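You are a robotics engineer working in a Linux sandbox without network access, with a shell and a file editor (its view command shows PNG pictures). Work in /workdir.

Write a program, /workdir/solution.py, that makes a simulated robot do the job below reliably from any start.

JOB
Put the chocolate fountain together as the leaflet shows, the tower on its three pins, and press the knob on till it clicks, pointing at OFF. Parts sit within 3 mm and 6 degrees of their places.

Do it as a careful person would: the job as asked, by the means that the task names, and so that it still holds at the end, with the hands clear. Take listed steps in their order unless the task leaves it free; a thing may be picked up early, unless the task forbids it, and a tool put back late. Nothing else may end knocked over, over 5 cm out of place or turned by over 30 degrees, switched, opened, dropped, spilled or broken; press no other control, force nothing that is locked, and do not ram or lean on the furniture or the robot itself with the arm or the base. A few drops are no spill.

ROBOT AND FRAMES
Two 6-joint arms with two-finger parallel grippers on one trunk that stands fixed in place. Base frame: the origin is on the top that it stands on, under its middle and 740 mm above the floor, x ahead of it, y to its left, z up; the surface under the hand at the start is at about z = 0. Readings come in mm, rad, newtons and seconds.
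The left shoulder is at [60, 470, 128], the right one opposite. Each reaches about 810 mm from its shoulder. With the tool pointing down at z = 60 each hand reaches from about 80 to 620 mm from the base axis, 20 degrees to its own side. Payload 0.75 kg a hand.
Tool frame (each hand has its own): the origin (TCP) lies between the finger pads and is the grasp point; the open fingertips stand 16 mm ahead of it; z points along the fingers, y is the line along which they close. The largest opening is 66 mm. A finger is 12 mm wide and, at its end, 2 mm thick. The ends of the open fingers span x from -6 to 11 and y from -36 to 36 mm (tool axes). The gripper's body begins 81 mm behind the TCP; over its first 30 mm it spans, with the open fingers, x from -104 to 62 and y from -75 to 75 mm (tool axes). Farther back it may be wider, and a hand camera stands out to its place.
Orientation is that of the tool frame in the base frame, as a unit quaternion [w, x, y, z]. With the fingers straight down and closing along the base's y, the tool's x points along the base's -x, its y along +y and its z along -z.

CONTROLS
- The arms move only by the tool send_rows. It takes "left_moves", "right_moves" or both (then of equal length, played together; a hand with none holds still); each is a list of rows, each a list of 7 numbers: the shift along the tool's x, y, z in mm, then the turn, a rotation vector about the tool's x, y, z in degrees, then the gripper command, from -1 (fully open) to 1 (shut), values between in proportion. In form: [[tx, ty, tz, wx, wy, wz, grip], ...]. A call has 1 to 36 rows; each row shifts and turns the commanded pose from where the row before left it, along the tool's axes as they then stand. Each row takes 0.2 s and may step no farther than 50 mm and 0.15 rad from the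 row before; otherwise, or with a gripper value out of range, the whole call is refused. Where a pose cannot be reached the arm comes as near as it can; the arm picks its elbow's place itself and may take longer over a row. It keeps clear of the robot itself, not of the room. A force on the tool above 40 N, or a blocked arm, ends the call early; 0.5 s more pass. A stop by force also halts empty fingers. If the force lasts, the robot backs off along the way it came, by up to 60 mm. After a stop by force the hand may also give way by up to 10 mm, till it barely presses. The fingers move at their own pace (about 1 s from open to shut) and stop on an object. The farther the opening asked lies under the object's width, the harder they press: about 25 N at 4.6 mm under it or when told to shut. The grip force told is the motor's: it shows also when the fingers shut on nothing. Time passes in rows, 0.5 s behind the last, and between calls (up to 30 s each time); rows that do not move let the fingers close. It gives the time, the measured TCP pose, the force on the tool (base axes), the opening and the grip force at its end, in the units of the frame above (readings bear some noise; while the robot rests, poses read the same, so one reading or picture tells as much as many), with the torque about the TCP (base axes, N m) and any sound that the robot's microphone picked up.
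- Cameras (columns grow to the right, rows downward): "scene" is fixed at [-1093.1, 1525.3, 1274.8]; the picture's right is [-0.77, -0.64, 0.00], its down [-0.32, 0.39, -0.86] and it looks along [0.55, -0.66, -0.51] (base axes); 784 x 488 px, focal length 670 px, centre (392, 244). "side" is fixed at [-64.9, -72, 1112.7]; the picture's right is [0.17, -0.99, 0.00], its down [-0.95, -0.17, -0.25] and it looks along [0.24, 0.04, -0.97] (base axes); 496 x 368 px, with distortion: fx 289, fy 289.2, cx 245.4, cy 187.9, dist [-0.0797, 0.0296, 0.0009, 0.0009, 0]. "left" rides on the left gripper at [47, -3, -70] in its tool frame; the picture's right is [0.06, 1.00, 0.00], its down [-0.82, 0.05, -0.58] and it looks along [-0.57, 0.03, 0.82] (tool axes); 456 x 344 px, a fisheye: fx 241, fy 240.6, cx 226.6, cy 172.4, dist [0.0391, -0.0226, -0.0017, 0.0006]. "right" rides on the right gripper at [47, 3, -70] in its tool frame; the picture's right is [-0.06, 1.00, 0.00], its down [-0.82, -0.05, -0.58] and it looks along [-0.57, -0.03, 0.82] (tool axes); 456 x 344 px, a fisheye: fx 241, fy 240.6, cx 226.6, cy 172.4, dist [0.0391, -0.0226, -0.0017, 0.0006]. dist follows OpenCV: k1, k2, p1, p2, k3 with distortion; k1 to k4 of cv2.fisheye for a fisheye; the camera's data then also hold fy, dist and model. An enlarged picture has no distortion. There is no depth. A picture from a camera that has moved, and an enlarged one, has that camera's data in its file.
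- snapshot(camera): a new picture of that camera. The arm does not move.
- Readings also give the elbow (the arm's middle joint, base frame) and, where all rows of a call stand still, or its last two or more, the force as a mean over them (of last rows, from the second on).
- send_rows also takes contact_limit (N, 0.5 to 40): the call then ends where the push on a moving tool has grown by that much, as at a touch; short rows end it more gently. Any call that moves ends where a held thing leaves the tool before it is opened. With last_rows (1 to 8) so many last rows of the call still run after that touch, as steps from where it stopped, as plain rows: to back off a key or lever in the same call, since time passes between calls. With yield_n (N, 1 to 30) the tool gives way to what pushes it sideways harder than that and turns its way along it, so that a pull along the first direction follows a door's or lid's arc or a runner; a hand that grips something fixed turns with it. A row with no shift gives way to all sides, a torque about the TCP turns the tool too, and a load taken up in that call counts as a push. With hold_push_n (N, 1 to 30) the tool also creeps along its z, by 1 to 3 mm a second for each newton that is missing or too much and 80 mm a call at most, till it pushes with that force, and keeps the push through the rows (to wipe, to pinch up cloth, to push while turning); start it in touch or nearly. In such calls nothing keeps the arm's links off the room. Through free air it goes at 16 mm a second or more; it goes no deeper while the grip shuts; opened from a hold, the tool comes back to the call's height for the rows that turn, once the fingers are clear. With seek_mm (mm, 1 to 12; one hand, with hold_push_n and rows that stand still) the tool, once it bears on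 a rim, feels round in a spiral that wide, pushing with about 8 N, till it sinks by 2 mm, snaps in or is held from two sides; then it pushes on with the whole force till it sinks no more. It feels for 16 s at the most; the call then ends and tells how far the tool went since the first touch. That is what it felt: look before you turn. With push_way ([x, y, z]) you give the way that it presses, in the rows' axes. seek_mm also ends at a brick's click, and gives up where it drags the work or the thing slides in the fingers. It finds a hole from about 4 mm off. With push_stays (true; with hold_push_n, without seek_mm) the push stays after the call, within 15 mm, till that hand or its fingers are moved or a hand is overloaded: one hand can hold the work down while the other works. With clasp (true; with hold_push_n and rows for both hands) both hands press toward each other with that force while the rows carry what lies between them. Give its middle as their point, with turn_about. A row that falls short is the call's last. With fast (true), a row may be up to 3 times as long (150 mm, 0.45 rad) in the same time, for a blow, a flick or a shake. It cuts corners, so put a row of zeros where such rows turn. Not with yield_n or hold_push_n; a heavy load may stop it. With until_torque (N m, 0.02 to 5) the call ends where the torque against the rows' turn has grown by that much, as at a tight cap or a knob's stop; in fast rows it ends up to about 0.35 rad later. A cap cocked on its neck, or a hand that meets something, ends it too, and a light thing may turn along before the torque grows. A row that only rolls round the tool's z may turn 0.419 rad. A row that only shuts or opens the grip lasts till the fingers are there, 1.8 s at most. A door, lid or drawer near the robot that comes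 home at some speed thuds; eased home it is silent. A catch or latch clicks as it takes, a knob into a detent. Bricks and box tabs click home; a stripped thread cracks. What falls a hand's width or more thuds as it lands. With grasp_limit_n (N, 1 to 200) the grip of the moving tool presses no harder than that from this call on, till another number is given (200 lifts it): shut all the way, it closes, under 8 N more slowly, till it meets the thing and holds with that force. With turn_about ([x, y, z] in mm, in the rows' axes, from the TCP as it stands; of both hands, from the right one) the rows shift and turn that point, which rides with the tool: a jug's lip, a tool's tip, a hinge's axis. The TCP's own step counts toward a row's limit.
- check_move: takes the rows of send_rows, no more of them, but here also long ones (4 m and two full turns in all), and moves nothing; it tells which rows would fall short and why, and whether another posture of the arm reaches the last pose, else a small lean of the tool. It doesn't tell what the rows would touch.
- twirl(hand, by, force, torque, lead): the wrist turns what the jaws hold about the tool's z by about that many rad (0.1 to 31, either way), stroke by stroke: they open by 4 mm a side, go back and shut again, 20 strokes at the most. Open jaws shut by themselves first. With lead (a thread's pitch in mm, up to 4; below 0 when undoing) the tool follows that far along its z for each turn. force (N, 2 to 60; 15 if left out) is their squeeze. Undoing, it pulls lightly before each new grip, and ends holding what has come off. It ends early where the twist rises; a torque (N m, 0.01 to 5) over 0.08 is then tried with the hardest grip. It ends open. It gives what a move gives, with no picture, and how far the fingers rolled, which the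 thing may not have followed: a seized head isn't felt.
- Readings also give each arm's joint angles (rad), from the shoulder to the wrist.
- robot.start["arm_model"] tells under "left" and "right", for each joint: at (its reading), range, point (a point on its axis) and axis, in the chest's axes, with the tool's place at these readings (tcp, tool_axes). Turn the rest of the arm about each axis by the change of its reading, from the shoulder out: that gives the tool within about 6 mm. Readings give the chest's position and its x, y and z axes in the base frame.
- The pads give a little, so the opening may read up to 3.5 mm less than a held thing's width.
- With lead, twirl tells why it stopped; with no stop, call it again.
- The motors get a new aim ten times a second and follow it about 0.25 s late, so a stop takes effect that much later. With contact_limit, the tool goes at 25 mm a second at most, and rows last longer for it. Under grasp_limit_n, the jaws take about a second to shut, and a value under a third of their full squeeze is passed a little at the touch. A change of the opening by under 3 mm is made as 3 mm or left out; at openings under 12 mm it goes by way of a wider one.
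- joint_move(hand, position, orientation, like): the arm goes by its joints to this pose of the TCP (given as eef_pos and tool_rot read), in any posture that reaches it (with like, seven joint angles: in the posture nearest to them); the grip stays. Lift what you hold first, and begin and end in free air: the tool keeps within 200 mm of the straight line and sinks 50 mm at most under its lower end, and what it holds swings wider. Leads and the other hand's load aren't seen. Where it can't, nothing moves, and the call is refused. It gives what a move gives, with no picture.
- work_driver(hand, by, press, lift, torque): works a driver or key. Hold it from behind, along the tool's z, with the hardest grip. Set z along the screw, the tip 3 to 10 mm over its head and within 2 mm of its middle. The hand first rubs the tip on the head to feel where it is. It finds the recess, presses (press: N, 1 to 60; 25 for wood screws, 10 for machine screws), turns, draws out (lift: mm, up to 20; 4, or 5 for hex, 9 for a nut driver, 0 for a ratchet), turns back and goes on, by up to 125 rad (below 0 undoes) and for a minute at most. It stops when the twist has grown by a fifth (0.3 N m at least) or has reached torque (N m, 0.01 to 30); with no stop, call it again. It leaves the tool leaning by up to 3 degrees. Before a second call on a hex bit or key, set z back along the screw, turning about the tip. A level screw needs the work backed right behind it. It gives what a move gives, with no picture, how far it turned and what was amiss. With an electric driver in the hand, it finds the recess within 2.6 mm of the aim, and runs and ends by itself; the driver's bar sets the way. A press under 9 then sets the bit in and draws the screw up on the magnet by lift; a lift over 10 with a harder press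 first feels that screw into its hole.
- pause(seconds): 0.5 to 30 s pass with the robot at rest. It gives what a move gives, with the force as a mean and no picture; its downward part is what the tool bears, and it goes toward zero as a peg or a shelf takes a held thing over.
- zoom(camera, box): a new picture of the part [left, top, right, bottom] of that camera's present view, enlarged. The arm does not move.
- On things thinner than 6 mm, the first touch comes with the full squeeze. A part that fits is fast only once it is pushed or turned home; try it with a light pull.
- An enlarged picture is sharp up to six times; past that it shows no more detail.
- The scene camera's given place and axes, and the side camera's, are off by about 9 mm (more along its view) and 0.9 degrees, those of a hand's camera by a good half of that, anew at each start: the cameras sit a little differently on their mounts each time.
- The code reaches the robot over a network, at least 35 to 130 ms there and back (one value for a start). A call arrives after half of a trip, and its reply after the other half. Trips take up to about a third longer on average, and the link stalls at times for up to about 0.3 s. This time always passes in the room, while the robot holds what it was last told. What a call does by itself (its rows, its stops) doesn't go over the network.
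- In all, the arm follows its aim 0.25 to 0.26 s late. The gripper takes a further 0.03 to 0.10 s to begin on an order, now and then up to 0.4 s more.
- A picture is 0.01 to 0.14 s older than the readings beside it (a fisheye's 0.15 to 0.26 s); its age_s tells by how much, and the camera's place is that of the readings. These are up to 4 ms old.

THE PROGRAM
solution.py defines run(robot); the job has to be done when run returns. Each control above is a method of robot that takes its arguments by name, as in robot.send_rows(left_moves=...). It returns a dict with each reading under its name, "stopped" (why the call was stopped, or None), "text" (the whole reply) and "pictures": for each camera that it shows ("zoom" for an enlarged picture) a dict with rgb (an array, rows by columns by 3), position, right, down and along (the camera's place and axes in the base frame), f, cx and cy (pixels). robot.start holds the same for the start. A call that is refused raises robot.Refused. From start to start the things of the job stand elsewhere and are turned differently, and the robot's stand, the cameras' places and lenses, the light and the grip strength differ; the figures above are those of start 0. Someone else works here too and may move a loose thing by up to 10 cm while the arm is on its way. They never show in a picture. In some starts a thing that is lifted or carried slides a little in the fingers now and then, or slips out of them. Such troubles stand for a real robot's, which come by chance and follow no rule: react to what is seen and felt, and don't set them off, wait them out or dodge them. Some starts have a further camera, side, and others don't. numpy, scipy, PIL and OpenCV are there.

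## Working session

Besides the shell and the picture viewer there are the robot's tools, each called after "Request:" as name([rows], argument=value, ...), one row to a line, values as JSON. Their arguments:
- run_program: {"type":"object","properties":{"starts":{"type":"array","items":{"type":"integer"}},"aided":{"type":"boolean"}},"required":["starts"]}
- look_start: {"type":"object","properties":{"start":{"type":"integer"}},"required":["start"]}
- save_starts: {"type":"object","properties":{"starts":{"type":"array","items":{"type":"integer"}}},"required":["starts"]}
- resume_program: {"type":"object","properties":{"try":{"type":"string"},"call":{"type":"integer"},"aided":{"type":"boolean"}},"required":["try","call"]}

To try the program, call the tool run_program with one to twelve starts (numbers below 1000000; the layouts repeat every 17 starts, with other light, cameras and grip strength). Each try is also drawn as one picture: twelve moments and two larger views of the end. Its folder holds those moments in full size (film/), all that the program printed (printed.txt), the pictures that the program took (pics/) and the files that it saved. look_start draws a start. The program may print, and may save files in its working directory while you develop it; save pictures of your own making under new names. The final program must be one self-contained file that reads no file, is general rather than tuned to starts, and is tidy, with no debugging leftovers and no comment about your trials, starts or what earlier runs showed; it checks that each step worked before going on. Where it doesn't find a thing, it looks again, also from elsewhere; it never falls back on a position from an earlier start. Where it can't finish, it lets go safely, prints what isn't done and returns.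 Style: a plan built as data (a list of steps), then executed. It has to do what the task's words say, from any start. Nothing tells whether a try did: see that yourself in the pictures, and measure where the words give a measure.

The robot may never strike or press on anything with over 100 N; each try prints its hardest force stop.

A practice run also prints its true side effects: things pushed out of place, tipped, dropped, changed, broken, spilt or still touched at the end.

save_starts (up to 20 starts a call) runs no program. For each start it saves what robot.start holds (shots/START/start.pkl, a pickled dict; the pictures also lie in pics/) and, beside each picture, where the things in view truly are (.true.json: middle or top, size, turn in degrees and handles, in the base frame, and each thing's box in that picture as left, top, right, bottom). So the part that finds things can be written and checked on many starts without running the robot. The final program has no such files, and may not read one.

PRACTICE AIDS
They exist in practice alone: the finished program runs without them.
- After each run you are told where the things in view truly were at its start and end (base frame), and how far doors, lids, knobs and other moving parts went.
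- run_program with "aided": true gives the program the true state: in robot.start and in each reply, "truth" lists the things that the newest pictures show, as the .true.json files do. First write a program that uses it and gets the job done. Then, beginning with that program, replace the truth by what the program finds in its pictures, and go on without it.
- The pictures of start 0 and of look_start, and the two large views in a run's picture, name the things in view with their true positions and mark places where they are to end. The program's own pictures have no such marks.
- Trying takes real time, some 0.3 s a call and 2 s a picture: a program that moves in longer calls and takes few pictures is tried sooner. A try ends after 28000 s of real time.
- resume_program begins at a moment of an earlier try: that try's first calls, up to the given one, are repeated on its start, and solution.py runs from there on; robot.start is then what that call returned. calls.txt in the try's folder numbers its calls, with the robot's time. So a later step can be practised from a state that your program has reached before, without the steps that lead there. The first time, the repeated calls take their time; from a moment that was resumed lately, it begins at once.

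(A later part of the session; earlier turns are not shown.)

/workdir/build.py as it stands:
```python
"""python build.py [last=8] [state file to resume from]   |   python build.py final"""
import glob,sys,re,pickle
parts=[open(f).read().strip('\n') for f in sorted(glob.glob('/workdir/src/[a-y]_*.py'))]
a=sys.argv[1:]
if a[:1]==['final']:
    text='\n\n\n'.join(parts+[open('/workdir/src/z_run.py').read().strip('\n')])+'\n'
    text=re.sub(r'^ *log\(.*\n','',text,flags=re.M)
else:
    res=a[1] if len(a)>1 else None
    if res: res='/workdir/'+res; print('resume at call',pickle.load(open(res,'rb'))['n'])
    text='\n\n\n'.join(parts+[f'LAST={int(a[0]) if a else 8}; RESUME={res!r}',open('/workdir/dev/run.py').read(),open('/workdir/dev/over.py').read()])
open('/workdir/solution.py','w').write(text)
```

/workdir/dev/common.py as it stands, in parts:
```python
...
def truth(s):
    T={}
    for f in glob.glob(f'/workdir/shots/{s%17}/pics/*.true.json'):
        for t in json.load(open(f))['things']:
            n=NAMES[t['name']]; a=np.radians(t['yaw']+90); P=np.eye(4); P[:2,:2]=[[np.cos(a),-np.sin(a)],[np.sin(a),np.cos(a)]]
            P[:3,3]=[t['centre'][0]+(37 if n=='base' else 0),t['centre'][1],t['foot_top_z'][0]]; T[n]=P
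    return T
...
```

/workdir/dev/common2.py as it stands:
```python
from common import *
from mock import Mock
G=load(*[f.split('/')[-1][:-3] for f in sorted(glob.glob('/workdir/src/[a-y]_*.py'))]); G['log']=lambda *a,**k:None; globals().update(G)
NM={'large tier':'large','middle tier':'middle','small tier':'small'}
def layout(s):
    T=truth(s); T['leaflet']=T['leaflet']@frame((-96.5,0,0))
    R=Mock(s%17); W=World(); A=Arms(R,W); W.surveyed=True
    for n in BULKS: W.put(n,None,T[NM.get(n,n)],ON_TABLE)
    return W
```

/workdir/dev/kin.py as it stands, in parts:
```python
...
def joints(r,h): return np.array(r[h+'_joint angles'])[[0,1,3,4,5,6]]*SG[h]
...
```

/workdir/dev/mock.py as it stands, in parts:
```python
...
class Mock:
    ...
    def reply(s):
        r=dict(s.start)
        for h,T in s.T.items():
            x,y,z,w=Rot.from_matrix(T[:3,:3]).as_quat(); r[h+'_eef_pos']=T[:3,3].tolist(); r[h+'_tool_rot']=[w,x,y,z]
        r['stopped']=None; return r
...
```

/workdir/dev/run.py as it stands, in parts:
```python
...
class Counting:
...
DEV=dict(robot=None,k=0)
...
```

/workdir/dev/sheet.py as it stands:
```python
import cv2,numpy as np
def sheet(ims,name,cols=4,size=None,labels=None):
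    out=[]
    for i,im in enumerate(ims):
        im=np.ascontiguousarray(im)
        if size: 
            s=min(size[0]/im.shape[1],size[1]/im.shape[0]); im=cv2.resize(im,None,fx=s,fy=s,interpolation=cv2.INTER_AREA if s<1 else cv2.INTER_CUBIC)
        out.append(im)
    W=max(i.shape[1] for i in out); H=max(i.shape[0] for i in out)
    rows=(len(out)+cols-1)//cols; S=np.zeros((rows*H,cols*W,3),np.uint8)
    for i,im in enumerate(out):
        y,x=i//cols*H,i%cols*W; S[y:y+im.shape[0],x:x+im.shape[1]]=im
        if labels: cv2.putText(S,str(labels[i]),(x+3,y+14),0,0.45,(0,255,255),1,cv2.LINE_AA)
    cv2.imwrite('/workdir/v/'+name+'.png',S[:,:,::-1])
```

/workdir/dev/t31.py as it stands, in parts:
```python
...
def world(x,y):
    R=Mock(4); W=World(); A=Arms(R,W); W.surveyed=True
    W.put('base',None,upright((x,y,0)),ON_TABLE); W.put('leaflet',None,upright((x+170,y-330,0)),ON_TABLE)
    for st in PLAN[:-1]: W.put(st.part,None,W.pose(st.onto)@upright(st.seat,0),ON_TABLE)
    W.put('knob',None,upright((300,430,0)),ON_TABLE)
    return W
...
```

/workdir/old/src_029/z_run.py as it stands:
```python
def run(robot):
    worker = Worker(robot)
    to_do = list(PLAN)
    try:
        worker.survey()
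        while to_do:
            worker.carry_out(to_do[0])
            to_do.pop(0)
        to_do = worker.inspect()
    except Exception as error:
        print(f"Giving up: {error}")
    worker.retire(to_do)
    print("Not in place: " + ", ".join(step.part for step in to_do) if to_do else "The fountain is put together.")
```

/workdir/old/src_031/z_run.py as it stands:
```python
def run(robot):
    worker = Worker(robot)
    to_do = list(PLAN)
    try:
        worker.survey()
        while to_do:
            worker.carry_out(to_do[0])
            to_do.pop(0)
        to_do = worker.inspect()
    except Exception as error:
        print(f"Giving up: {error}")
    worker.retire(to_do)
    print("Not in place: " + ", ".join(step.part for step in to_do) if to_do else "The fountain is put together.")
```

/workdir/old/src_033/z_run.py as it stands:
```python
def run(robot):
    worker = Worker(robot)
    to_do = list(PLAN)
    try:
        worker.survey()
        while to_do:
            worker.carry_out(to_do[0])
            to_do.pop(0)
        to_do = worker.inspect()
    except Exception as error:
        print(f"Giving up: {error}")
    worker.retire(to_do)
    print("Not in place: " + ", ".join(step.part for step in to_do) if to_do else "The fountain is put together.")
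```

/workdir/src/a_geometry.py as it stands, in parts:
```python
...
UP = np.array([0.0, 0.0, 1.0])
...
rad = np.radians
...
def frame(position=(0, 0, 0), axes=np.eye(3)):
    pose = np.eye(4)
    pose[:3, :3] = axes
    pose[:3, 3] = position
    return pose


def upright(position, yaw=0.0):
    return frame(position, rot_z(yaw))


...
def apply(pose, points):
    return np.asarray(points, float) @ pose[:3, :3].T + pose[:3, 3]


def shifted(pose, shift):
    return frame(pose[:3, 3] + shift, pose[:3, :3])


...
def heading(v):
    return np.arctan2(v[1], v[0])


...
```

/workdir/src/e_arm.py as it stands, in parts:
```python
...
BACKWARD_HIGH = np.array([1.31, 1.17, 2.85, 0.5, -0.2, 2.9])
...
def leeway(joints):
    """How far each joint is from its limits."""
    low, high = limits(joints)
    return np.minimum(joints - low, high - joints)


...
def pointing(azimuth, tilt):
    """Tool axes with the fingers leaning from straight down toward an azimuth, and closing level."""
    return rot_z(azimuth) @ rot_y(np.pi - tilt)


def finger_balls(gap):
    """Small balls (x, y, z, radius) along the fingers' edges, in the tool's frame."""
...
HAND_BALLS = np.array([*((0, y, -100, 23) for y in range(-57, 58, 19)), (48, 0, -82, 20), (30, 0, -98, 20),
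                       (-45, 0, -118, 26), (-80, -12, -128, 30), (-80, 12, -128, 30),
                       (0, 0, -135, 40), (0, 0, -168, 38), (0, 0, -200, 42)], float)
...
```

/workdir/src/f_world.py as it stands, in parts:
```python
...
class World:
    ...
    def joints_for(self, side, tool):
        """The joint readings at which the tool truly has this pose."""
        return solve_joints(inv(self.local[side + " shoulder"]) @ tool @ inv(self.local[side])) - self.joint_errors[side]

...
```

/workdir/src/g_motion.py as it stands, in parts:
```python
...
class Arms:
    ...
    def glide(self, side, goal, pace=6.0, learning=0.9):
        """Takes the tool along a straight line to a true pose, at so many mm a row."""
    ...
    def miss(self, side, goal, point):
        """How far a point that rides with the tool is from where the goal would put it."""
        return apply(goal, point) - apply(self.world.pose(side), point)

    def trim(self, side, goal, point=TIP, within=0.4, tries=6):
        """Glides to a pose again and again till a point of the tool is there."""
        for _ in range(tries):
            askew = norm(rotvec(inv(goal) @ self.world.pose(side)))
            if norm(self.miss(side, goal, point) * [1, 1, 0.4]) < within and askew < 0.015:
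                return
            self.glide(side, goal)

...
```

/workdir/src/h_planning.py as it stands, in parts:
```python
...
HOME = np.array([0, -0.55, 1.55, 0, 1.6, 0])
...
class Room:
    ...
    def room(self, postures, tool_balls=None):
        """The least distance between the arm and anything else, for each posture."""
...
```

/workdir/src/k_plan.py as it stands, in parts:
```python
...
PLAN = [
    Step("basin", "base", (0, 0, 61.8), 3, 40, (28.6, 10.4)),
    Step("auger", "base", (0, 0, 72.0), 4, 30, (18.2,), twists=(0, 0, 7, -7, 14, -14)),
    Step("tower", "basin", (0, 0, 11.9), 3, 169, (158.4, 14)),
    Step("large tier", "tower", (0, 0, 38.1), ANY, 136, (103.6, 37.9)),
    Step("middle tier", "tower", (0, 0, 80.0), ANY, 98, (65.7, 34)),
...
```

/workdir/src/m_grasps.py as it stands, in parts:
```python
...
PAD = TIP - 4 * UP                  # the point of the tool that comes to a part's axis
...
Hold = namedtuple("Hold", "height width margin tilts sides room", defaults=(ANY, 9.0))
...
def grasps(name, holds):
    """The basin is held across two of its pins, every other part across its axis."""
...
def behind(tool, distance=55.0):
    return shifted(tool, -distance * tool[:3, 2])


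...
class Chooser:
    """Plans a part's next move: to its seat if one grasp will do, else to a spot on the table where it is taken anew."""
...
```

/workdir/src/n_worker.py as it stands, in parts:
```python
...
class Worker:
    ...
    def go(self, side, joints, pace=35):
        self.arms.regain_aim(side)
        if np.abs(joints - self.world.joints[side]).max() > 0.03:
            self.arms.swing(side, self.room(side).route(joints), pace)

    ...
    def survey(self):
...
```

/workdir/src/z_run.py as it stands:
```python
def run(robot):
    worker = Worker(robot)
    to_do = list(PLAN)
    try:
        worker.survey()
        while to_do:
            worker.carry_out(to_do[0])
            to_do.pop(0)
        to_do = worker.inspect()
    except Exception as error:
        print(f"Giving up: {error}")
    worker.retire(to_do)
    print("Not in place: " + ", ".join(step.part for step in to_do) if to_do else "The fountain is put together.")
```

```bash
cd /workdir && cat src/h_planning.py src/f_world.py
```

```text
# ----------------------------------------------------------------------------------------------
# Keeping clear: postures, paths and places to look from
# ----------------------------------------------------------------------------------------------

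HOME = np.array([0, -0.55, 1.55, 0, 1.6, 0])
TRAVEL_ROOM = 18.0
FINGER_ALLOWANCE = 8.5      # at work, fingers may come so much nearer to things than the rest of the arm
UNSEEN = [Block(box((-400, 900), (-900, 900), (-10, 175)), drawn=False),    # what may stand where nothing is known yet
          Block([(x, y, z) for x, z in ((390, 0), (520, 275), (900, 275), (900, 0)) for y in (-900, 900)], drawn=False)]


class Room:
    """What is in the way of one arm as the world stands now; the other arm may be given in several postures."""

    def __init__(self, world, side, gap=FULLY_OPEN, without=(), other_postures=None):
        self.world, self.side = world, side
        standing = [name for name in BULKS if name in world.slot and name not in without and world.parent[name] not in SIDES]
        self.obstacles = [(inv(world.pose(name)), block) for name in standing for block in BULKS[name]]
        self.obstacles += [(inv(pose), block) for pose, block in ROBOT_BULKS]
        self.obstacles += [(np.eye(4), block) for block in UNSEEN if not world.surveyed]
        self.feet = [(inv(world.pose(each + " shoulder")), block) for each in SIDES for block in ARM_FOOT]
        self.wall = apply(world.pose("leaflet"), (193, 0, 0))[0] if "leaflet" in world.slot else 700.0
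        self.tool_balls = np.vstack([HAND_BALLS, finger_balls(gap), self.load(side)])
        other = OTHER[side]
        other_fingers = [(0, y, z, r) for y in (-35, 35) for z, r in ((0, 22), (-50, 35))]
        other_balls = np.vstack([HAND_BALLS, other_fingers, self.load(other)[::3]])
        self.other = np.vstack([world.balls(other, joints, other_balls) for joints in other_postures or [world.joints[other]]])

    def load(self, side):
        held = [name for name in BULKS if self.world.parent.get(name) == side]
        return np.vstack([np.zeros((0, 4)), *(part_balls(name, self.world.local[name]) for name in held)])

    def free(self, points, obstacles=None):
        """How far points are from everything that stands."""
        return np.min([block.distance(apply(back, points)) for back, block in obstacles or self.obstacles], axis=0)

    def from_other_arm(self, points):
        return (cdist(points, self.other[:, :3]) - self.other[:, 3]).min(1)

    def room(self, postures, tool_balls=None):
        """The least distance between the arm and anything else, for each posture."""
        tool_balls = self.tool_balls if tool_balls is None else tool_balls
        balls = np.array([self.world.balls(self.side, joints, tool_balls) for joints in postures])
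        points, radii = balls[:, 4:, :3].reshape(-1, 3), balls[:, 4:, 3].ravel()
        free = np.min([self.free(points, self.obstacles + self.feet), points[:, 2], self.wall - points[:, 0],
                       self.from_other_arm(points) - 15], axis=0)
        return (free - radii).reshape(len(balls), -1).min(1)

    def working_room(self, postures, gap):
        """The least room in some postures at a part, leaving out what the hand holds."""
        return self.room(postures, np.vstack([HAND_BALLS, finger_balls(gap) - [0, 0, 0, FINGER_ALLOWANCE]])).min()

    def passable(self, start, goal, distance):
        """Whether a straight line of the joints keeps a distance; near the ends it may be less."""
        path = np.linspace(start, goal, int(np.abs((goal - start) * JOINT_LEVERS).sum() / 20) + 2)
        run = np.linspace(0, norm((goal - start) * JOINT_LEVERS), len(path))
        first, last = self.room(path[[0, -1]])
        wanted = np.minimum(distance, np.minimum(first - 1 + 0.1 * run, last - 1 + 0.1 * run[::-1]))
        return all((self.room(path[k::4]) >= wanted[k::4]).all() for k in range(min(4, len(path))))

    def exits(self, joints):
        """Postures above, behind and around one, to go by."""
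        tool = links(joints)[2]
        back = -unit(tool[:3, 3] * [1, 1, 0])
        shifts = [up * UP + way * back for up, way in ((50, 0), (110, 0), (110, 60), (190, 20), (190, 120), (280, 100))]
        shifts += [polar(reach, a, up) for reach, up in ((45, 10), (90, 70)) for a in around(8)] + [-70 * tool[:3, 2]]
        return [solve_joints(shifted(tool, shift)) for shift in shifts]

    def route(self, goal):
        """The stops of a clear way from the present joints to a goal, as wide a one as there is."""
        start = self.world.joints[self.side]
        if self.passable(start, goal, TRAVEL_ROOM):
            return [goal]
        midway = (start + goal) / 2 - [0, 0.45, 0, 0, 0, 0]
        detours = np.random.default_rng(0).normal(midway, [0.35, 0.25, 0.3, 0.3, 0.3, 0.3], (30, 6))
        stops = np.array([np.clip(stop, *limits(stop)) for stop in (*self.exits(start), *self.exits(goal), *detours, HOME)])
        for distance in (TRAVEL_ROOM, 11, 5):
            way = self.shortest_way(np.vstack([start, goal, stops[self.room(stops) > distance]]), distance)
            if way is not None:
                return way
        raise Trouble(f"no clear way for the {self.side} arm")

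    def shortest_way(self, stops, distance):
        """From the first stop to the second; legs are checked as the shortest way needs them."""
        lengths, clear = cdist(stops * JOINT_LEVERS, stops * JOINT_LEVERS) + 100, set()
        while True:
            distances, onward = dijkstra(lengths, indices=1, return_predecessors=True)
            if distances[0] == np.inf:
                return None
            way = [0]
            while way[-1] != 1:
                leg = way[-1], onward[way[-1]]
                if leg not in clear and not self.passable(*stops[list(leg)], distance):
                    lengths[leg] = lengths[leg[::-1]] = np.inf
                    break
                clear.add(leg)
                way.append(leg[1])
            else:
                return stops[way[1:]]

    def viewpoints(self, target, slants, distances, size=40.0, bearing=None):
        """Postures, best first, whose camera has a point in clear sight in the free part of its picture.

        Slants are the wished angles of the line of sight from straight down, the first liked best.
        """
        mount = self.world.local[self.side + " camera"]
        sight = mount[:3, :3] @ rot_x(rad(14)) @ UP
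        offset = np.arctan2(-sight[0], sight[2])
        options = []
        for (i, slant), (k, distance), azimuth in product(enumerate(slants), enumerate(distances), around(24)):
            axes = pointing(azimuth, rad(slant) - offset)
            eye = target - distance * axes @ sight
            joints = self.world.joints_for(self.side, frame(eye - axes @ mount[:3, 3], axes))
            aside = 0 if bearing is None else 3 * np.cos(azimuth - bearing) ** 2
            travel = 0.15 * norm(joints - self.world.joints[self.side])
            options.append((strain(joints) + 0.4 * i + 0.4 * k + aside + travel, joints, eye))
        for cost, joints, eye in sorted(options, key=lambda option: option[0]):
            if cost == np.inf:
                return
            line = eye + np.outer(np.linspace(0.1, 1 - size / norm(target - eye), 20), target - eye)
            if self.room([joints])[0] > TRAVEL_ROOM + 5 and self.free(line).min() > 0 and self.from_other_arm(line).min() > 0:
                yield joints


def part_balls(name, pose):
    corners = apply(pose, np.vstack([block.corners for block in BULKS[name]]))
    return np.column_stack([corners, np.zeros(len(corners))])
# ----------------------------------------------------------------------------------------------
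# What is known of the world: a tree of poses with one Kalman filter over all their errors
# ----------------------------------------------------------------------------------------------

JOINT_ERRORS = np.diag(rad([0.8, 0.6, 0.7, 2.0, 1.2, 2.2]) ** 2)
FOOT_ERROR = spread_of(2.5, 0.25)
MOUNT_ERROR = spread_of(4.5, 0.5)
WOBBLE = spread_of(0.6, 0.15)       # what no calibration explains; it changes as the joints move
WOBBLE_RANGE = 0.6
FIT_ERROR = spread_of(0.1, 0.1)
DEPTH_ERROR = 0.004                 # of the distance: sizes are known no better


class World:
    """Each name has a pose in its parent's frame (None is the base frame) and six errors in its own."""

    def __init__(self):
        self.parent, self.local, self.slot = {}, {}, {}
        self.spread = np.zeros((0, 0))
        self.joints, self.joint_errors = {}, {}
        self.surveyed = False

    def add_arm(self, side, shoulder, joints, mount):
        self.joints[side], self.joint_errors[side] = joints, np.zeros(6)
        self.put(side + " shoulder", None, frame(shoulder), FOOT_ERROR)
        self.put(side + " joints", side + " shoulder", np.eye(4), JOINT_ERRORS)
        self.put(side, side + " joints", np.eye(4), WOBBLE)
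        self.put(side + " camera", side, mount, MOUNT_ERROR)

    def put(self, name, parent, local, spread):
        """Sets a pose anew, forgetting all that was known of it."""
        if name not in self.slot:
            self.slot[name] = slice(len(self.spread), len(self.spread) + 6)
            self.spread = block_diag(self.spread, spread)
        slot = self.slot[name]
        self.spread[slot], self.spread[:, slot] = 0, 0
        self.spread[slot, slot] = spread
        self.parent[name], self.local[name] = parent, local

    def loosen(self, name, spread):
        self.spread[self.slot[name], self.slot[name]] += spread

    def turn(self, name, yaw):
        """Turns a thing's frame about its own axis; what is known of that axis stays."""
        change = np.eye(len(self.spread))
        change[self.slot[name], self.slot[name]] = adjoint(upright(0 * UP, -yaw))
        self.spread = change @ self.spread @ change.T
        self.local[name] = self.local[name] @ upright(0 * UP, yaw)

    def trace(self, name):
        """A pose in the base frame, and how it moves with each of the errors."""
        if name is None:
            return np.eye(4), np.zeros((6, len(self.spread)))
        pose, rates = self.trace(self.parent[name])
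        if name.endswith(" joints"):
            side = name.split()[0]
            axes, points, tool = links(self.joints[side] + self.joint_errors[side])
            rates[:, self.slot[name]] = adjoint(pose) @ np.hstack([np.cross(points, axes), axes]).T
            return pose @ tool, rates
        pose = pose @ self.local[name]
        rates[:, self.slot[name]] = adjoint(pose)
        return pose, rates

    def relate(self, name, seen_from):
        (pose, rates), (origin, origin_rates) = self.trace(name), self.trace(seen_from)
        return inv(origin) @ pose, adjoint(inv(pose)) @ (rates - origin_rates)

    def pose(self, name, seen_from=None):
        return self.relate(name, seen_from)[0]

    def doubt(self, name, seen_from=None):
        rates = self.relate(name, seen_from)[1]
        return rates @ self.spread @ rates.T

    def hang(self, name, parent):
        """From now on the thing moves with another parent."""
        local, rates = self.relate(name, parent)
        change = np.eye(len(self.spread))
        change[self.slot[name]] = rates
        self.spread = change @ self.spread @ change.T
        self.parent[name], self.local[name] = parent, local

    def move_arm(self, side, joints):
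        kept = np.exp(-norm(joints - self.joints[side]) / WOBBLE_RANGE)
        slot = self.slot[side]
        self.spread[slot] *= kept
        self.spread[:, slot] *= kept
        self.loosen(side, (1 - kept ** 2) * WOBBLE)
        self.local[side] = nudge(kept * six_of(self.local[side]))
        self.joints[side] = joints

    def learn(self, name, seen_from, pose, information, pull=np.zeros(6)):
        """Takes in a measured pose with its information matrix and the pull that was left on it."""
        expected, rates = self.relate(name, seen_from)
        shared = self.spread @ rates.T
        depth = np.pad(DEPTH_ERROR * inv(pose)[:3, 3], (0, 3))
        gain = shared @ inv(information @ (rates @ shared + FIT_ERROR + np.outer(depth, depth)) + np.eye(6))
        change = gain @ (information @ six_of(inv(expected) @ pose) + pull)
        self.spread -= gain @ information @ shared.T
        self.spread = (self.spread + self.spread.T) / 2
        for each, slot in self.slot.items():
            if each.endswith(" joints"):
                self.joint_errors[each.split()[0]] += change[slot]
            else:
                self.local[each] = self.local[each] @ nudge(change[slot])

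    def joints_for(self, side, tool):
        """The joint readings at which the tool truly has this pose."""
        return solve_joints(inv(self.local[side + " shoulder"]) @ tool @ inv(self.local[side])) - self.joint_errors[side]

    def balls(self, side, joints, tool_balls):
        return arm_balls(self.local[side + " shoulder"], joints + self.joint_errors[side], tool_balls)
```

```bash
cd /workdir/dev && head -50 t30.py t31.py t32.py mock.py | cut -c1-220
```

```text
==> t30.py <==
from common2 import *
for x in (210,260,310,360,410,460,510):
    row=[]
    for y in (-150,-50,0,50,100,150,200):
        R=Mock(4); W=World(); A=Arms(R,W); W.surveyed=True
        W.put('base',None,upright((x,y,0)),ON_TABLE); W.put('leaflet',None,upright((x+170,y-330,0)),ON_TABLE)
        out=''
        for st in PLAN:
            W.put(st.part,None,upright((300,430,0)),ON_TABLE)
            c=Chooser(W,st,None); r=c.rates(c.goals[:3],st.height,behind).min()
            out+='X' if r==np.inf else str(min(9,int(r)))
            W.put(st.part,None,W.pose(st.onto)@upright(st.seat,0),ON_TABLE)
        row.append(out)
    print(x,' '.join(row),flush=True)

==> t31.py <==
from common2 import *
def world(x,y):
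    R=Mock(4); W=World(); A=Arms(R,W); W.surveyed=True
    W.put('base',None,upright((x,y,0)),ON_TABLE); W.put('leaflet',None,upright((x+170,y-330,0)),ON_TABLE)
    for st in PLAN[:-1]: W.put(st.part,None,W.pose(st.onto)@upright(st.seat,0),ON_TABLE)
    W.put('knob',None,upright((300,430,0)),ON_TABLE)
    return W
if __name__=='__main__':
  st=PLAN[-1]
  for x,y in ((260,100),(260,200),(260,150),(260,0),(260,250),(210,250),(310,50),(310,0)):
    W=world(x,y); G['CRAMPED_HOLDS'].clear(); c=Chooser(W,st,None); out=[]
    for tilt in (-65,-55,-45,-35,-25,-15,-5,5,15,25,35,40,45,50,55,57,60,63,66):
        gs=list(grasps('knob',[Hold(11.5,28.6,5,(tilt,),120,4.0)]))
        r=np.array([c.rate(g,c.goals[0]@g.pose,st.height,behind) for g in gs])
        if len(r) and np.isfinite(r).any():
            g=gs[r.argmin()]; out.append(f"{tilt}:{np.isfinite(r).sum()}x{r.min():.1f}{g.side[0]}")
    print(x,y,' '.join(out),flush=True)

==> t32.py <==
from t31 import *
st=PLAN[-1]
for x,y in ((260,100),(260,200),(260,150),(260,0),(410,150)):
    W=world(x,y); G['CRAMPED_HOLDS'].clear(); c=Chooser(W,st,None); print(x,y)
    for tilt in (-35,-25,-5,15,25,35,40,45,50,55,57,60,63,66):
        gs=list(grasps('knob',[Hold(11.5,28.6,5,(tilt,),180,4.0)]))
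        r=np.array([c.rate(g,c.goals[0]@g.pose,st.height,behind) for g in gs]); out=[]
        for k in np.flatnonzero(np.isfinite(r)):
            g=gs[k]; tool=c.goals[0]@g.pose; room=c.rooms[g.side]
            ps=[W.joints_for(g.side,e) for e in (tool,behind(tool),shifted(tool,11*UP),shifted(tool,22*UP))]
            room.tool_balls=finger_balls(g.opening); f=room.room(ps); room.tool_balls=HAND_BALLS; b=room.room(ps)
            out.append((min(f.min(),b.min()-3),f"{g.side[0]}az{np.degrees(heading(tool[:3,2])):.0f} f{f.round().astype(int).tolist()} b{b.min():.0f} lee{min(leeway(p).min() for p in ps):.2f} j4 {ps[0][4]:.2f}"))
        if out: print('  ',tilt,len(out),' | '.join(o[1] for o in sorted(out)[::-1][:2]))

==> mock.py <==
"""kinematic stand-in for the robot, no pictures"""
from common import *
import kin
from scipy.spatial.transform import Rotation as Rot
class Refused(Exception): pass
class Mock:
    Refused=Refused
    def __init__(s,start):
        s.start=pickle.load(open(f'/workdir/shots/{start}/start.pkl','rb')); s.T={h:kin.pose(s.start,h) for h in kin.SH}; s.rows=0
    def reply(s):
        r=dict(s.start)
        for h,T in s.T.items():
            x,y,z,w=Rot.from_matrix(T[:3,:3]).as_quat(); r[h+'_eef_pos']=T[:3,3].tolist(); r[h+'_tool_rot']=[w,x,y,z]
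        r['stopped']=None; return r
    def send_rows(s,left_moves=(),right_moves=(),**k):
        for h,rows in (('left',left_moves),('right',right_moves)):
            for r in rows:
                assert np.linalg.norm(r[:3])<=50 and np.linalg.norm(np.radians(r[3:6]))<=0.15
                s.T[h]=s.T[h]@kin.frame(r[:3],kin.rot(np.radians(r[3:6]))); s.rows+=1
        return s.reply()
    def joint_move(s,**k): return s.reply()
    def snapshot(s,camera): return s.reply()
```

```bash
cd /workdir && cat src/c_parts.py
```

```text
# ----------------------------------------------------------------------------------------------
# The fountain's parts and the hand. A part's origin lies on its axis, at its foot.
# ----------------------------------------------------------------------------------------------

THIRDS = rad([0, 120, 240])
PIN_CIRCLE = 30.8
SHAFT = np.array([-112.1, 0.0, 0.0])


def tier(skirt, collar, height):
    neck = height - 11.5
    return [Turned([(skirt - 4, 0, -1), (skirt, 0.65, 1), (0.67 * skirt + 0.33 * collar, 0.655 * neck, 0), (collar, neck, 1),
                    (collar, height, 1), (collar - 3.73, height, 1), (collar - 3.73, neck - 2, 1)])]


def slab(x, y, radius, bottom, top):
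    return Block(np.vstack([rounded(x, y, radius, z) for z in (bottom, top - 0.5)]))


SHAPES = {
    "base": [
        Turned([(0, 6, 0), (70.4, 6, 0), (70.9, 9, 0), (72.1, 18, 0), (68.1, 33, 0), (64.3, 48, 0), (62.7, 54.6, 0),
                (60.7, 57.8, 0), (54.3, 57.8, -1), (54.3, 60.7, 1), (11.85, 60.7, 1), (11.85, 69.75, 1), (9.9, 72, 0),
                (0, 72, 0)]),
        Block(np.vstack([box((-4.47, 4.47), (-4.47, 4.47), (72, 88.7)), box((-3.6, 3.6), (-3.6, 3.6), (90,))])),
        slab((-145.9, -40), (-37.85, 37.85), 11.8, 5.25, 28.2),
        Turned([(0, 29.2, 0), (2.88, 29.2, 0), (2.88, 40.7, 1), (1.95, 41.7, 0), (0, 41.7, 0)], SHAFT)],
    "basin": [
        Turned([(13, 0, 0), (54.2, 0, 1), (86, 33.7, 1), (80.8, 34, 1), (53.3, 4, 1), (13, 4, 1)]),
        *(Turned([(0, 4, 0), (5.1, 4, 1), (5.1, 12.2, 1), (2.65, 12.2, 0), (2.65, 23.1, 0), (0.5, 25.8, 0), (0, 25.8, 0)],
                 polar(PIN_CIRCLE, a)) for a in THIRDS)],
    "auger": [
        Turned([(0, 0, 0), (10.9, 0, 1), (10.9, 21.3, 1), (4.47, 21.3, 0), (4.47, 155.5, 0), (1.25, 160, 0), (0, 160, 0)]),
        Flight(11, 20.57, 6, 147.3, rad(-90))],
    "tower": [
        Turned([(12.4, 0, 1), (40, 0, 1), (40, 4, 1), (24.25, 4, 0), (24.25, 62.3, 1), (21.3, 62.3, 0), (21.3, 100.2, 1),
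                (18.3, 100.2, 0), (18.3, 134.3, 1), (15.35, 134.3, 0), (15.35, 166, 1), (12.4, 166, 1)]),
        *(Line(circle(3.6, polar(PIN_CIRCLE, a, 4))) for a in THIRDS)],
    "large tier": tier(62, 25.5, 38),
    "middle tier": tier(50, 22.5, 34),
    "small tier": tier(39, 19.5, 30),
    "crown": [
        Turned([(16, 0, 0), (19.5, 0, 1), (19.5, 14, 0), (29, 28, 1), (27.1, 28, 1), (11.9, 15.2, 1), (11.9, 12, -1),
                (16, 12, -1)])],
    "knob": [
        Turned([(0, 0, 0), (14.6, 0, 1), (14.95, 13, 0), (14.25, 17, 1), (0, 17, 0)]),
        Line([(-13.8, 1.25, 17.6), (-2, 1.25, 17.6), (-2, -1.25, 17.6), (-13.8, -1.25, 17.6), (-13.8, 1.25, 17.6)])],
}
RIDGES = {"knob": [Line([polar(15.05, a, 1), polar(15.05, a, 13)], polar(1, a)) for a in around(24)]}

STAND_HEIGHT = 12.0
STAND = slab((-35, 35), (-35, 35), 8.2, -STAND_HEIGHT, 0.4)     # in the frame of the auger on it
BOARD = np.array([(x, y, z) for x, z in ((0, 0), (134, 265)) for y in (-210, 210)], float)
SHAPES["leaflet"] = [Block(np.vstack([BOARD, BOARD + (1, 0, 0)]))]


def drum(*rings):
    return Block([polar(radius * 1.02, a, z) for radius, z in rings for a in around(16)], drawn=False)


BULKS = {   # convex wrappings, for keeping clear
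    "base": [drum((72, 0), (72, 20), (62, 61)), drum((12, 61), (12, 72), (6, 90)),
             Block(box((-146, -40), (-38, 38), (0, 29.2)), drawn=False)],
    "basin": [drum((53.4, 0), (70, 17), (86, 34))],
    "stand": [drum((45, 0), (45, 12))],
    "auger": [drum(*((11, z) for z in range(0, 151, 25)), (2, 160))],
    "tower": [drum((40, 0), (40, 4)), drum((24.5, 4), (24.5, 33), (24.5, 62), (21.5, 100), (18.5, 134), (15.4, 166))],
    "large tier": [drum((62, 0), (50, 17.5), (25.5, 27)), drum((25.5, 27), (25.5, 38))],
    "middle tier": [drum((50, 0), (41, 15), (22.5, 23)), drum((22.5, 23), (22.5, 34))],
    "small tier": [drum((39, 0), (32.5, 12), (19.5, 19)), drum((19.5, 19), (19.5, 30))],
    "crown": [drum((19.5, 0), (29, 28))],
    "knob": [drum((14.5, 0), (14.5, 17))],
    "leaflet": [Block(np.vstack([BOARD, box((193,), (-210, 210), (0, 265))]), drawn=False)],
}
ROBOT_BULKS = [(frame(), drum((60, 0), (60, 110), (35, 250))), (frame((-50, 0, 250)), drum((45, 0), (45, 900)))]
ARM_FOOT = [drum((110, -128), (110, -105)), drum((70, -105), (70, 0))]

TIP = np.array([4.8, 0.0, 16.0])    # between the fingers' ends, in the tool's frame
HAND_SHAPE = [Block(box((-25, 25), (-78, 78), (-125, -76)), drawn=False),
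              Block(box((-40, 66), (-25, 25), (-240, -66)), drawn=False)]


def finger_shape(gap):
    """The fingers in the tool's frame: their wedges are drawn, their roots only hide things."""
    solids = []
    for side in (1, -1):
        def at(*offsets):
            return [side * (gap / 2 + offset) for offset in offsets]
        solids += [
            Block(np.vstack([box((-0.2, 9.8), at(-0.2, 0.8), (16,)), box((-15.6, 17.6), at(4, 20.1), (-26,))])),
            Block(np.vstack([box((-16, 18.3), at(3, 20.5), (-24,)), box((-29, 22), at(4, 24), (-45, -75))]), drawn=False),
            Block(np.vstack([box((18,), at(4, 22), (-32, -75)), box((31,), at(5, 25), (-44, -59))]), drawn=False)]
    return solids
```

```bash
cd /workdir/dev && cat common2.py | head -20; time python t30.py
```

```text
from common import *
from mock import Mock
G=load(*[f.split('/')[-1][:-3] for f in sorted(glob.glob('/workdir/src/[a-y]_*.py'))]); G['log']=lambda *a,**k:None; globals().update(G)
NM={'large tier':'large','middle tier':'middle','small tier':'small'}
def layout(s):
    T=truth(s); T['leaflet']=T['leaflet']@frame((-96.5,0,0))
    R=Mock(s%17); W=World(); A=Arms(R,W); W.surveyed=True
    for n in BULKS: W.put(n,None,T[NM.get(n,n)],ON_TABLE)
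    return W
210 0001000X 0001000X 0001000X 0001000X 0001000X 0001000X 0001000X
260 0001000X 00010008 0001000X 00010008 00010007 0001000X 0001000X
310 00000002 00000004 00010005 00000004 00000004 00000002 00000002
360 00000001 00000002 00000002 00000002 00000002 00000001 00000001
410 00000001 00000001 00000001 00000001 00000001 00000001 00000001
460 00000001 00000001 10000001 00000001 00000001 00000001 00000001
510 00000001 10000001 X0111101 10000001 00000001 00000001 00000001
real	2m9.573s
user	2m9.629s
sys	0m0.076s
```

```bash
cd /workdir/dev && time python t32.py
```

```text
260 100
   -35 3 laz-86 f[-2, 8, -3, -1] b12 lee0.01 j4 0.21 | laz-88 f[-2, 7, -4, -2] b11 lee0.04 j4 0.24
   -25 3 laz-86 f[-1, 6, -4, -3] b7 lee0.03 j4 0.44 | laz-84 f[-1, 7, -4, -2] b9 lee0.01 j4 0.43
   35 4 laz-86 f[0, 8, -2, -2] b11 lee0.03 j4 0.23 | laz-90 f[0, 6, -2, -2] b6 lee0.07 j4 0.28
   40 3 laz-90 f[0, 7, -2, -2] b9 lee0.03 j4 0.23 | laz-92 f[0, 6, -2, -2] b6 lee0.07 j4 0.27
   45 4 laz-90 f[0, 8, -3, -3] b6 lee0.06 j4 0.27 | laz-94 f[0, 4, -3, -3] b5 lee0.13 j4 0.34
   55 1 laz-80 f[-1, 21, 1, 1] b12 lee0.02 j4 -0.45
   57 3 laz-80 f[0, 21, 2, 2] b14 lee0.02 j4 -0.52 | laz-82 f[-1, 20, 1, 1] b11 lee0.00 j4 -0.52
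   60 2 laz-80 f[2, 24, 3, 3] b16 lee0.03 j4 -0.62 | laz-82 f[1, 23, 2, 2] b13 lee0.05 j4 -0.63
   63 3 laz-80 f[4, 27, 4, 2] b18 lee0.02 j4 -0.73 | laz-82 f[2, 25, 3, 2] b14 lee0.02 j4 -0.73
260 200
   -35 6 laz-82 f[-2, 11, -2, 0] b12 lee0.04 j4 0.24 | laz-80 f[-2, 12, -1, 0] b11 lee0.01 j4 0.21
   -25 6 laz-78 f[-1, 10, -4, -1] b17 lee0.01 j4 0.41 | laz-80 f[-1, 9, -4, -2] b14 lee0.10 j4 0.42
   -5 8 laz-48 f[-3, 9, -2, 1] b19 lee0.01 j4 0.85 | laz-50 f[-3, 9, -2, 1] b17 lee0.01 j4 0.84
   15 5 laz-70 f[-1, 8, -2, -3] b5 lee0.04 j4 0.64 | laz-62 f[0, 11, -2, -3] b14 lee0.00 j4 0.65
   25 8 laz-70 f[1, 13, -1, -2] b20 lee0.03 j4 0.42 | laz-72 f[1, 12, -1, -2] b17 lee0.05 j4 0.42
   35 7 laz-90 f[0, 6, -2, -2] b6 lee0.17 j4 0.37 | laz-78 f[2, 13, -2, -2] b17 lee0.01 j4 0.21
   40 6 laz-82 f[1, 12, -2, -2] b12 lee0.01 j4 0.21 | laz-92 f[0, 6, -2, -2] b6 lee0.13 j4 0.40
   45 8 laz-80 f[0, 16, -3, -1] b6 lee0.00 j4 0.22 | laz-90 f[0, 8, -3, -3] b6 lee0.05 j4 0.42
260 150
   -35 4 laz-84 f[-2, 10, -3, -1] b12 lee0.01 j4 0.21 | laz-86 f[-2, 8, -3, -1] b12 lee0.04 j4 0.24
   -25 4 laz-88 f[-1, 5, -4, -3] b4 lee0.10 j4 0.44 | laz-84 f[-1, 7, -4, -2] b9 lee0.07 j4 0.42
   25 5 laz-82 f[-1, 8, -1, -2] b5 lee0.05 j4 0.43 | laz-74 f[0, 11, -1, -2] b15 lee0.00 j4 0.42
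   35 5 laz-84 f[1, 9, -2, -2] b13 lee0.02 j4 0.22 | laz-88 f[0, 7, -2, -2] b9 lee0.07 j4 0.27
   40 4 laz-90 f[0, 7, -2, -2] b9 lee0.08 j4 0.28 | laz-86 f[1, 9, -2, -2] b12 lee0.01 j4 0.21
   45 6 laz-94 f[0, 4, -3, -3] b5 lee0.18 j4 0.40 | laz-90 f[0, 8, -3, -3] b6 lee0.13 j4 0.33
260 0
   40 2 raz92 f[0, 6, -2, -2] b6 lee0.01 j4 0.25 | laz-92 f[0, 6, -2, -2] b6 lee0.01 j4 0.25
   45 4 laz-92 f[0, 6, -3, -3] b6 lee0.02 j4 0.22 | laz-94 f[0, 4, -3, -3] b5 lee0.03 j4 0.26
   63 2 laz-88 f[-1, 18, 1, 1] b5 lee0.01 j4 -0.58 | raz88 f[-1, 18, 1, 1] b5 lee0.01 j4 -0.59
   66 4 laz-88 f[0, 19, 2, 1] b6 lee0.02 j4 -0.68 | raz88 f[0, 19, 2, 1] b6 lee0.02 j4 -0.68
410 150
   -35 77 raz50 f[7, 29, 10, 9] b31 lee0.01 j4 0.76 | laz-24 f[7, 42, 18, 21] b35 lee0.09 j4 0.49
   -25 98 laz10 f[7, 39, 18, 23] b29 lee0.08 j4 0.91 | laz-4 f[7, 41, 18, 25] b29 lee0.11 j4 0.78
   -5 50 laz14 f[5, 20, 8, 13] b8 lee0.31 j4 1.01 | laz-14 f[5, 20, 8, 13] b8 lee0.33 j4 0.96
   15 28 laz-52 f[1, 14, -2, -2] b9 lee0.37 j4 0.71 | laz-50 f[1, 15, -2, -1] b8 lee0.37 j4 0.71
   25 102 laz18 f[7, 36, 16, 15] b22 lee0.10 j4 0.99 | laz-6 f[7, 40, 18, 20] b24 lee0.14 j4 0.76
   35 101 laz0 f[7, 49, 18, 27] b48 lee0.01 j4 0.82 | laz-16 f[7, 45, 18, 21] b47 lee0.07 j4 0.61
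   40 75 laz-28 f[7, 43, 18, 17] b45 lee0.10 j4 0.43 | laz-30 f[7, 42, 18, 16] b45 lee0.11 j4 0.40
   45 67 laz-34 f[7, 44, 18, 17] b43 lee0.11 j4 0.36 | laz-26 f[7, 45, 18, 21] b44 lee0.03 j4 0.49
   50 46 laz-42 f[6, 42, 17, 14] b40 lee0.08 j4 0.33 | raz58 f[6, 35, 8, 7] b37 lee0.02 j4 0.31
   55 34 laz-50 f[6, 38, 15, 12] b37 lee0.10 j4 -0.43 | laz-34 f[6, 38, 17, 21] b40 lee0.03 j4 0.55
   57 32 laz-36 f[6, 36, 17, 21] b37 lee0.04 j4 0.58 | laz-34 f[6, 36, 17, 22] b37 lee0.01 j4 0.60
   60 27 laz-38 f[6, 34, 17, 21] b31 lee0.05 j4 0.65 | laz-56 f[6, 34, 15, 12] b31 lee0.11 j4 -0.60
   63 28 laz-56 f[7, 31, 17, 13] b26 lee0.08 j4 -0.70 | laz-54 f[7, 31, 18, 14] b26 lee0.07 j4 -0.70
   66 30 raz70 f[7, 29, 10, 7] b21 lee0.01 j4 -0.26 | laz-52 f[7, 29, 18, 16] b21 lee0.04 j4 -0.81
real	0m14.448s
user	0m14.583s
sys	0m0.042s
```

```bash
cd /workdir/dev && cat > t41.py <<'E'
from t31 import *
st=PLAN[-1]
for x,y in ((260,100),(260,150),(260,200),(260,50),(260,0)):
    W=world(x,y); c=Chooser(W,st,None); print(x,y); room=c.rooms['left']
    for tilt in (50,55,57,60,63,66,70):
        out=[]
        for g in grasps('knob',[Hold(11.5,28.6,5,(tilt,),180,4.0)]):
            tool=c.goals[0]@g.pose; az=np.degrees(heading(tool[:3,2]))
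            if g.side!='left' or not -100<az<-50: continue
            ps=[W.joints_for(g.side,e) for e in (tool,behind(tool),shifted(tool,11*UP),shifted(tool,22*UP))]
            f=room.room(ps,finger_balls(g.opening)); b=room.room(ps,HAND_BALLS)
            lee=np.min([leeway(p) for p in ps],axis=0)
            if f.min()>-1: out.append((lee.min(),f"az{az:.0f} f{f.round().astype(int).tolist()} b{b.round().astype(int).tolist()} lee{lee.round(2).tolist()} j4 {ps[0][4]:.2f} {ps[1][4]:.2f}"))
        if out: print('  ',tilt,len(out),' | '.join(o[1] for o in sorted(out)[::-1][:1]))
E
python t41.py
```

```text
260 100
   50 12 az-72 f[0, 24, 2, 2] b[21, 62, 24, 29] lee[-0.12, 0.91, 0.19, -0.07, -0.04, 0.23] j4 -0.29 0.16
   55 15 az-78 f[0, 22, 2, 2] b[16, 63, 19, 23] lee[-0.01, 0.93, 0.11, 0.34, 0.09, 2.78] j4 -0.44 -0.29
   57 16 az-80 f[0, 21, 2, 2] b[14, 60, 17, 20] lee[0.02, 0.95, 0.09, 0.18, 0.18, 2.68] j4 -0.52 -0.38
   60 18 az-82 f[1, 23, 2, 2] b[13, 55, 15, 18] lee[0.06, 0.99, 0.05, 0.08, 0.32, 2.65] j4 -0.63 -0.52
   63 20 az-82 f[2, 25, 3, 2] b[14, 43, 16, 19] lee[0.06, 1.04, 0.02, 0.14, 0.42, 2.72] j4 -0.73 -0.64
   66 22 az-84 f[2, 24, 2, 1] b[13, 34, 15, 17] lee[0.1, 1.04, -0.0, 0.05, 0.35, 2.72] j4 -0.85 -0.79
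   70 17 az-82 f[7, 25, 1, -1] b[13, 20, 20, 21] lee[0.07, 0.98, -0.04, 0.2, 0.2, 2.81] j4 -1.00 -0.98
260 150
   50 12 az-72 f[0, 24, 2, 2] b[21, 63, 24, 29] lee[-0.06, 0.71, 0.04, 0.12, -0.1, 0.78] j4 -0.31 0.10
   55 15 az-76 f[1, 24, 2, 3] b[19, 39, 22, 25] lee[0.03, 0.73, -0.04, 0.26, 0.04, 2.71] j4 -0.48 -0.24
   57 16 az-80 f[0, 21, 2, 2] b[14, 32, 17, 20] lee[0.11, 0.76, -0.06, 0.03, 0.18, 0.24] j4 -0.57 0.38
   60 18 az-84 f[0, 21, 1, 2] b[9, 23, 12, 15] lee[0.2, 0.83, -0.08, -0.06, 0.38, 0.08] j4 -0.70 0.58
   63 20 az-88 f[-1, 18, 1, 1] b[5, 18, 7, 10] lee[0.29, 0.93, -0.08, -0.01, 0.52, -0.03] j4 0.83 0.78
   66 22 az-92 f[-1, 16, 0, 1] b[-1, 17, 1, 4] lee[0.37, 1.05, -0.07, 0.12, 0.66, -0.05] j4 0.96 0.95
   70 17 az-82 f[7, 21, 1, -1] b[13, -21, 20, 21] lee[0.19, 1.03, -0.19, -0.03, 0.09, 2.8] j4 -1.11 -1.06
260 200
   50 12 az-70 f[0, 26, 3, 3] b[24, 35, 27, 31] lee[-0.03, 0.44, -0.08, 0.05, -0.06, 2.1] j4 -0.29 0.14
   55 15 az-78 f[0, 22, 2, 2] b[16, 17, 19, 23] lee[0.21, 0.46, -0.15, -0.04, 0.14, 0.23] j4 -0.51 0.34
   57 16 az-80 f[0, 21, 2, 2] b[12, 11, 17, 20] lee[0.27, 0.51, -0.17, -0.04, 0.26, 0.11] j4 -0.60 0.49
   60 18 az-84 f[0, 21, 1, 2] b[6, 4, 12, 15] lee[0.39, 0.63, -0.18, 0.07, 0.43, 0.02] j4 0.76 0.74
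   63 20 az-88 f[-1, 18, 1, 1] b[4, -3, 7, 10] lee[0.51, 0.8, -0.17, 0.22, 0.6, -0.02] j4 0.91 0.95
   66 22 az-92 f[-1, 16, 0, 1] b[-1, -3, 1, 4] lee[0.61, 0.97, -0.14, 0.35, 0.75, -0.07] j4 1.04 1.09
   70 17 az-82 f[7, 21, 1, -1] b[-16, -32, -16, -14] lee[0.42, 1.04, -0.29, -0.07, -0.02, -0.1] j4 -1.22 1.14
260 50
   50 12 az-72 f[0, 24, 2, 2] b[21, 62, 24, 29] lee[-0.15, 1.07, 0.35, -0.05, -0.02, 0.29] j4 -0.25 0.18
   55 15 az-78 f[0, 22, 2, 2] b[16, 62, 19, 23] lee[-0.06, 1.05, 0.27, 0.48, 0.08, 2.89] j4 -0.38 -0.28
   57 16 az-80 f[0, 21, 2, 2] b[14, 63, 17, 20] lee[-0.03, 1.04, 0.25, 0.34, 0.16, 2.79] j4 -0.45 -0.36
   60 18 az-84 f[0, 21, 1, 2] b[9, 59, 12, 15] lee[0.02, 1.01, 0.22, 0.1, 0.27, 2.65] j4 -0.56 -0.50
   63 20 az-86 f[1, 20, 2, 2] b[8, 51, 10, 13] lee[0.05, 0.98, 0.19, 0.04, 0.38, 2.65] j4 -0.66 -0.63
   66 22 az-86 f[0, 21, 2, 1] b[10, 43, 11, 14] lee[0.05, 0.95, 0.16, 0.08, 0.44, 2.71] j4 -0.76 -0.74
   70 17 az-82 f[7, 25, 1, -1] b[13, 32, 20, 21] lee[0.0, 0.91, 0.12, 0.31, 0.3, 2.83] j4 -0.89 -0.90
260 0
   50 12 az-72 f[0, 24, 2, 2] b[8, 38, 10, 12] lee[-0.17, 0.95, 0.52, 0.15, -0.04, 0.42] j4 0.21 0.18
   55 15 az-78 f[0, 22, 2, 2] b[16, 56, 19, 23] lee[-0.1, 0.94, 0.44, 0.35, 0.04, 2.78] j4 -0.31 -0.25
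   57 16 az-80 f[0, 21, 2, 2] b[14, 62, 17, 20] lee[-0.07, 0.93, 0.42, 0.45, 0.1, 2.86] j4 -0.38 -0.32
   60 18 az-84 f[0, 21, 1, 2] b[9, 59, 12, 15] lee[-0.03, 0.91, 0.39, 0.19, 0.2, 2.69] j4 -0.48 -0.44
   63 20 az-88 f[-1, 18, 1, 1] b[5, 51, 7, 10] lee[0.02, 0.89, 0.37, 0.01, 0.31, 2.61] j4 -0.58 -0.58
   66 22 az-88 f[0, 19, 2, 1] b[6, 43, 8, 11] lee[0.02, 0.86, 0.34, 0.06, 0.4, 2.66] j4 -0.68 -0.68
   70 17 az-82 f[7, 25, 1, -1] b[13, 32, 20, 21] lee[-0.04, 0.83, 0.29, 0.38, 0.38, 2.84] j4 -0.79 -0.82
```

```bash
cd /workdir/dev && cat > t42.py <<'E'
from t31 import *
W=world(260,100); c=Chooser(W,PLAN[-1],None); room=c.rooms['left']
for h in (11.5,13):
  for tilt in (55,57,59,60,63,66):
    g=next(grasps('knob',[Hold(h,28.6,5,(tilt,),1,4.0)]))
    tool=upright((450,450,0),0)@g.pose
    f=finger_balls(g.opening); P=apply(tool,f[:,:3]); B=apply(tool,HAND_BALLS[:,:3])
    print(h,tilt,'fingers',(P[:,2]-1).min().round(1),f[P[:,2].argmin()],'body',(B[:,2]-HAND_BALLS[:,3]).min().round(1),HAND_BALLS[(B[:,2]-HAND_BALLS[:,3]).argmin()])
E
python t42.py; python - <<'E'
import sys; sys.path.insert(0,'/workdir/dev')
from common import *
for s in range(17):
    T=truth(s); print(s,[(n,T[n][:2,3].round().tolist()) for n in T if -60<T[n][0,3]<300 and 20<T[n][1,3]<480])
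E
```

```text
11.5 55 fingers 5.3 [  9.  -17.7  15.    1. ] body 10.0 [ 48.   0. -82.  20.]
11.5 57 fingers 5.3 [  9.  -17.7  15.    1. ] body 6.5 [ 48.   0. -82.  20.]
11.5 59 fingers 5.4 [  9.  -17.7  15.    1. ] body 2.9 [ 48.   0. -82.  20.]
11.5 60 fingers 5.4 [  9.  -17.7  15.    1. ] body 1.1 [ 48.   0. -82.  20.]
11.5 63 fingers 5.4 [  9.  -17.7  15.    1. ] body -4.3 [ 48.   0. -82.  20.]
11.5 66 fingers 5.4 [  9.  -17.7  15.    1. ] body -9.7 [ 48.   0. -82.  20.]
13 55 fingers 6.8 [  9.  -17.7  15.    1. ] body 11.5 [ 48.   0. -82.  20.]
13 57 fingers 6.8 [  9.  -17.7  15.    1. ] body 8.0 [ 48.   0. -82.  20.]
13 59 fingers 6.9 [  9.  -17.7  15.    1. ] body 4.4 [ 48.   0. -82.  20.]
13 60 fingers 6.9 [  9.  -17.7  15.    1. ] body 2.6 [ 48.   0. -82.  20.]
13 63 fingers 6.9 [  9.  -17.7  15.    1. ] body -2.8 [ 48.   0. -82.  20.]
13 66 fingers 6.9 [  9.  -17.7  15.    1. ] body -8.2 [ 48.   0. -82.  20.]
0 [('knob', [188.0, 212.0])]
1 [('knob', [66.0, 162.0])]
2 [('basin', [280.0, 441.0]), ('knob', [186.0, 228.0])]
3 [('basin', [191.0, 312.0]), ('knob', [47.0, 212.0]), ('base', [260.0, 100.0])]
4 [('basin', [282.0, 432.0])]
5 [('basin', [263.0, 433.0]), ('knob', [193.0, 195.0])]
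6 [('basin', [287.0, 464.0]), ('knob', [196.0, 254.0])]
7 [('basin', [259.0, 402.0]), ('knob', [161.0, 219.0])]
8 [('basin', [297.0, 272.0]), ('knob', [108.0, 145.0])]
9 [('basin', [277.0, 436.0]), ('knob', [176.0, 237.0])]
10 [('basin', [253.0, 362.0]), ('knob', [124.0, 320.0])]
11 [('knob', [213.0, 264.0])]
12 [('knob', [174.0, 216.0])]
13 [('knob', [251.0, 256.0])]
14 [('large', [130.0, 76.0]), ('knob', [231.0, 180.0])]
15 []
16 [('knob', [117.0, 192.0])]
```

```bash
cd /workdir && cat > dev/over.py <<'E'
BACKWARD_HIGH[2]=3.05
def run(robot):
    R=DEV['robot']=Counting(robot); w=Worker(R); w.survey(); DEV['surveyed']=True
    for y,az,tilt in ((150,-76,55),(150,-78,57),(175,-74,55),(200,-72,55)):
        axes=pointing(rad(az),rad(tilt)); tool=frame(np.array([148,y,41.8])-axes@PAD,axes)
        try:
            j=w.world.joints_for('left',behind(tool)); print(y,'goal',j,w.room('left').room([j]))
            w.go('left',j); print(' behind',w.world.joints['left'],w.arms.miss('left',behind(tool),PAD))
            w.arms.glide('left',shifted(tool,16*UP)); w.arms.glide('left',tool); w.arms.trim('left',tool); print(' seat',w.world.joints['left'],w.arms.miss('left',tool,PAD))
            w.arms.glide('left',behind(tool)); print(' out',w.world.joints['left'],w.arms.reply['left_ft_force'])
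        except Trouble as e: print(y,'TROUBLE',e,w.world.joints['left'])
        try: w.go('left',HOME)
        except Trouble as e: print('home',e)
E
python build.py 8
```

```text
(no output)
```

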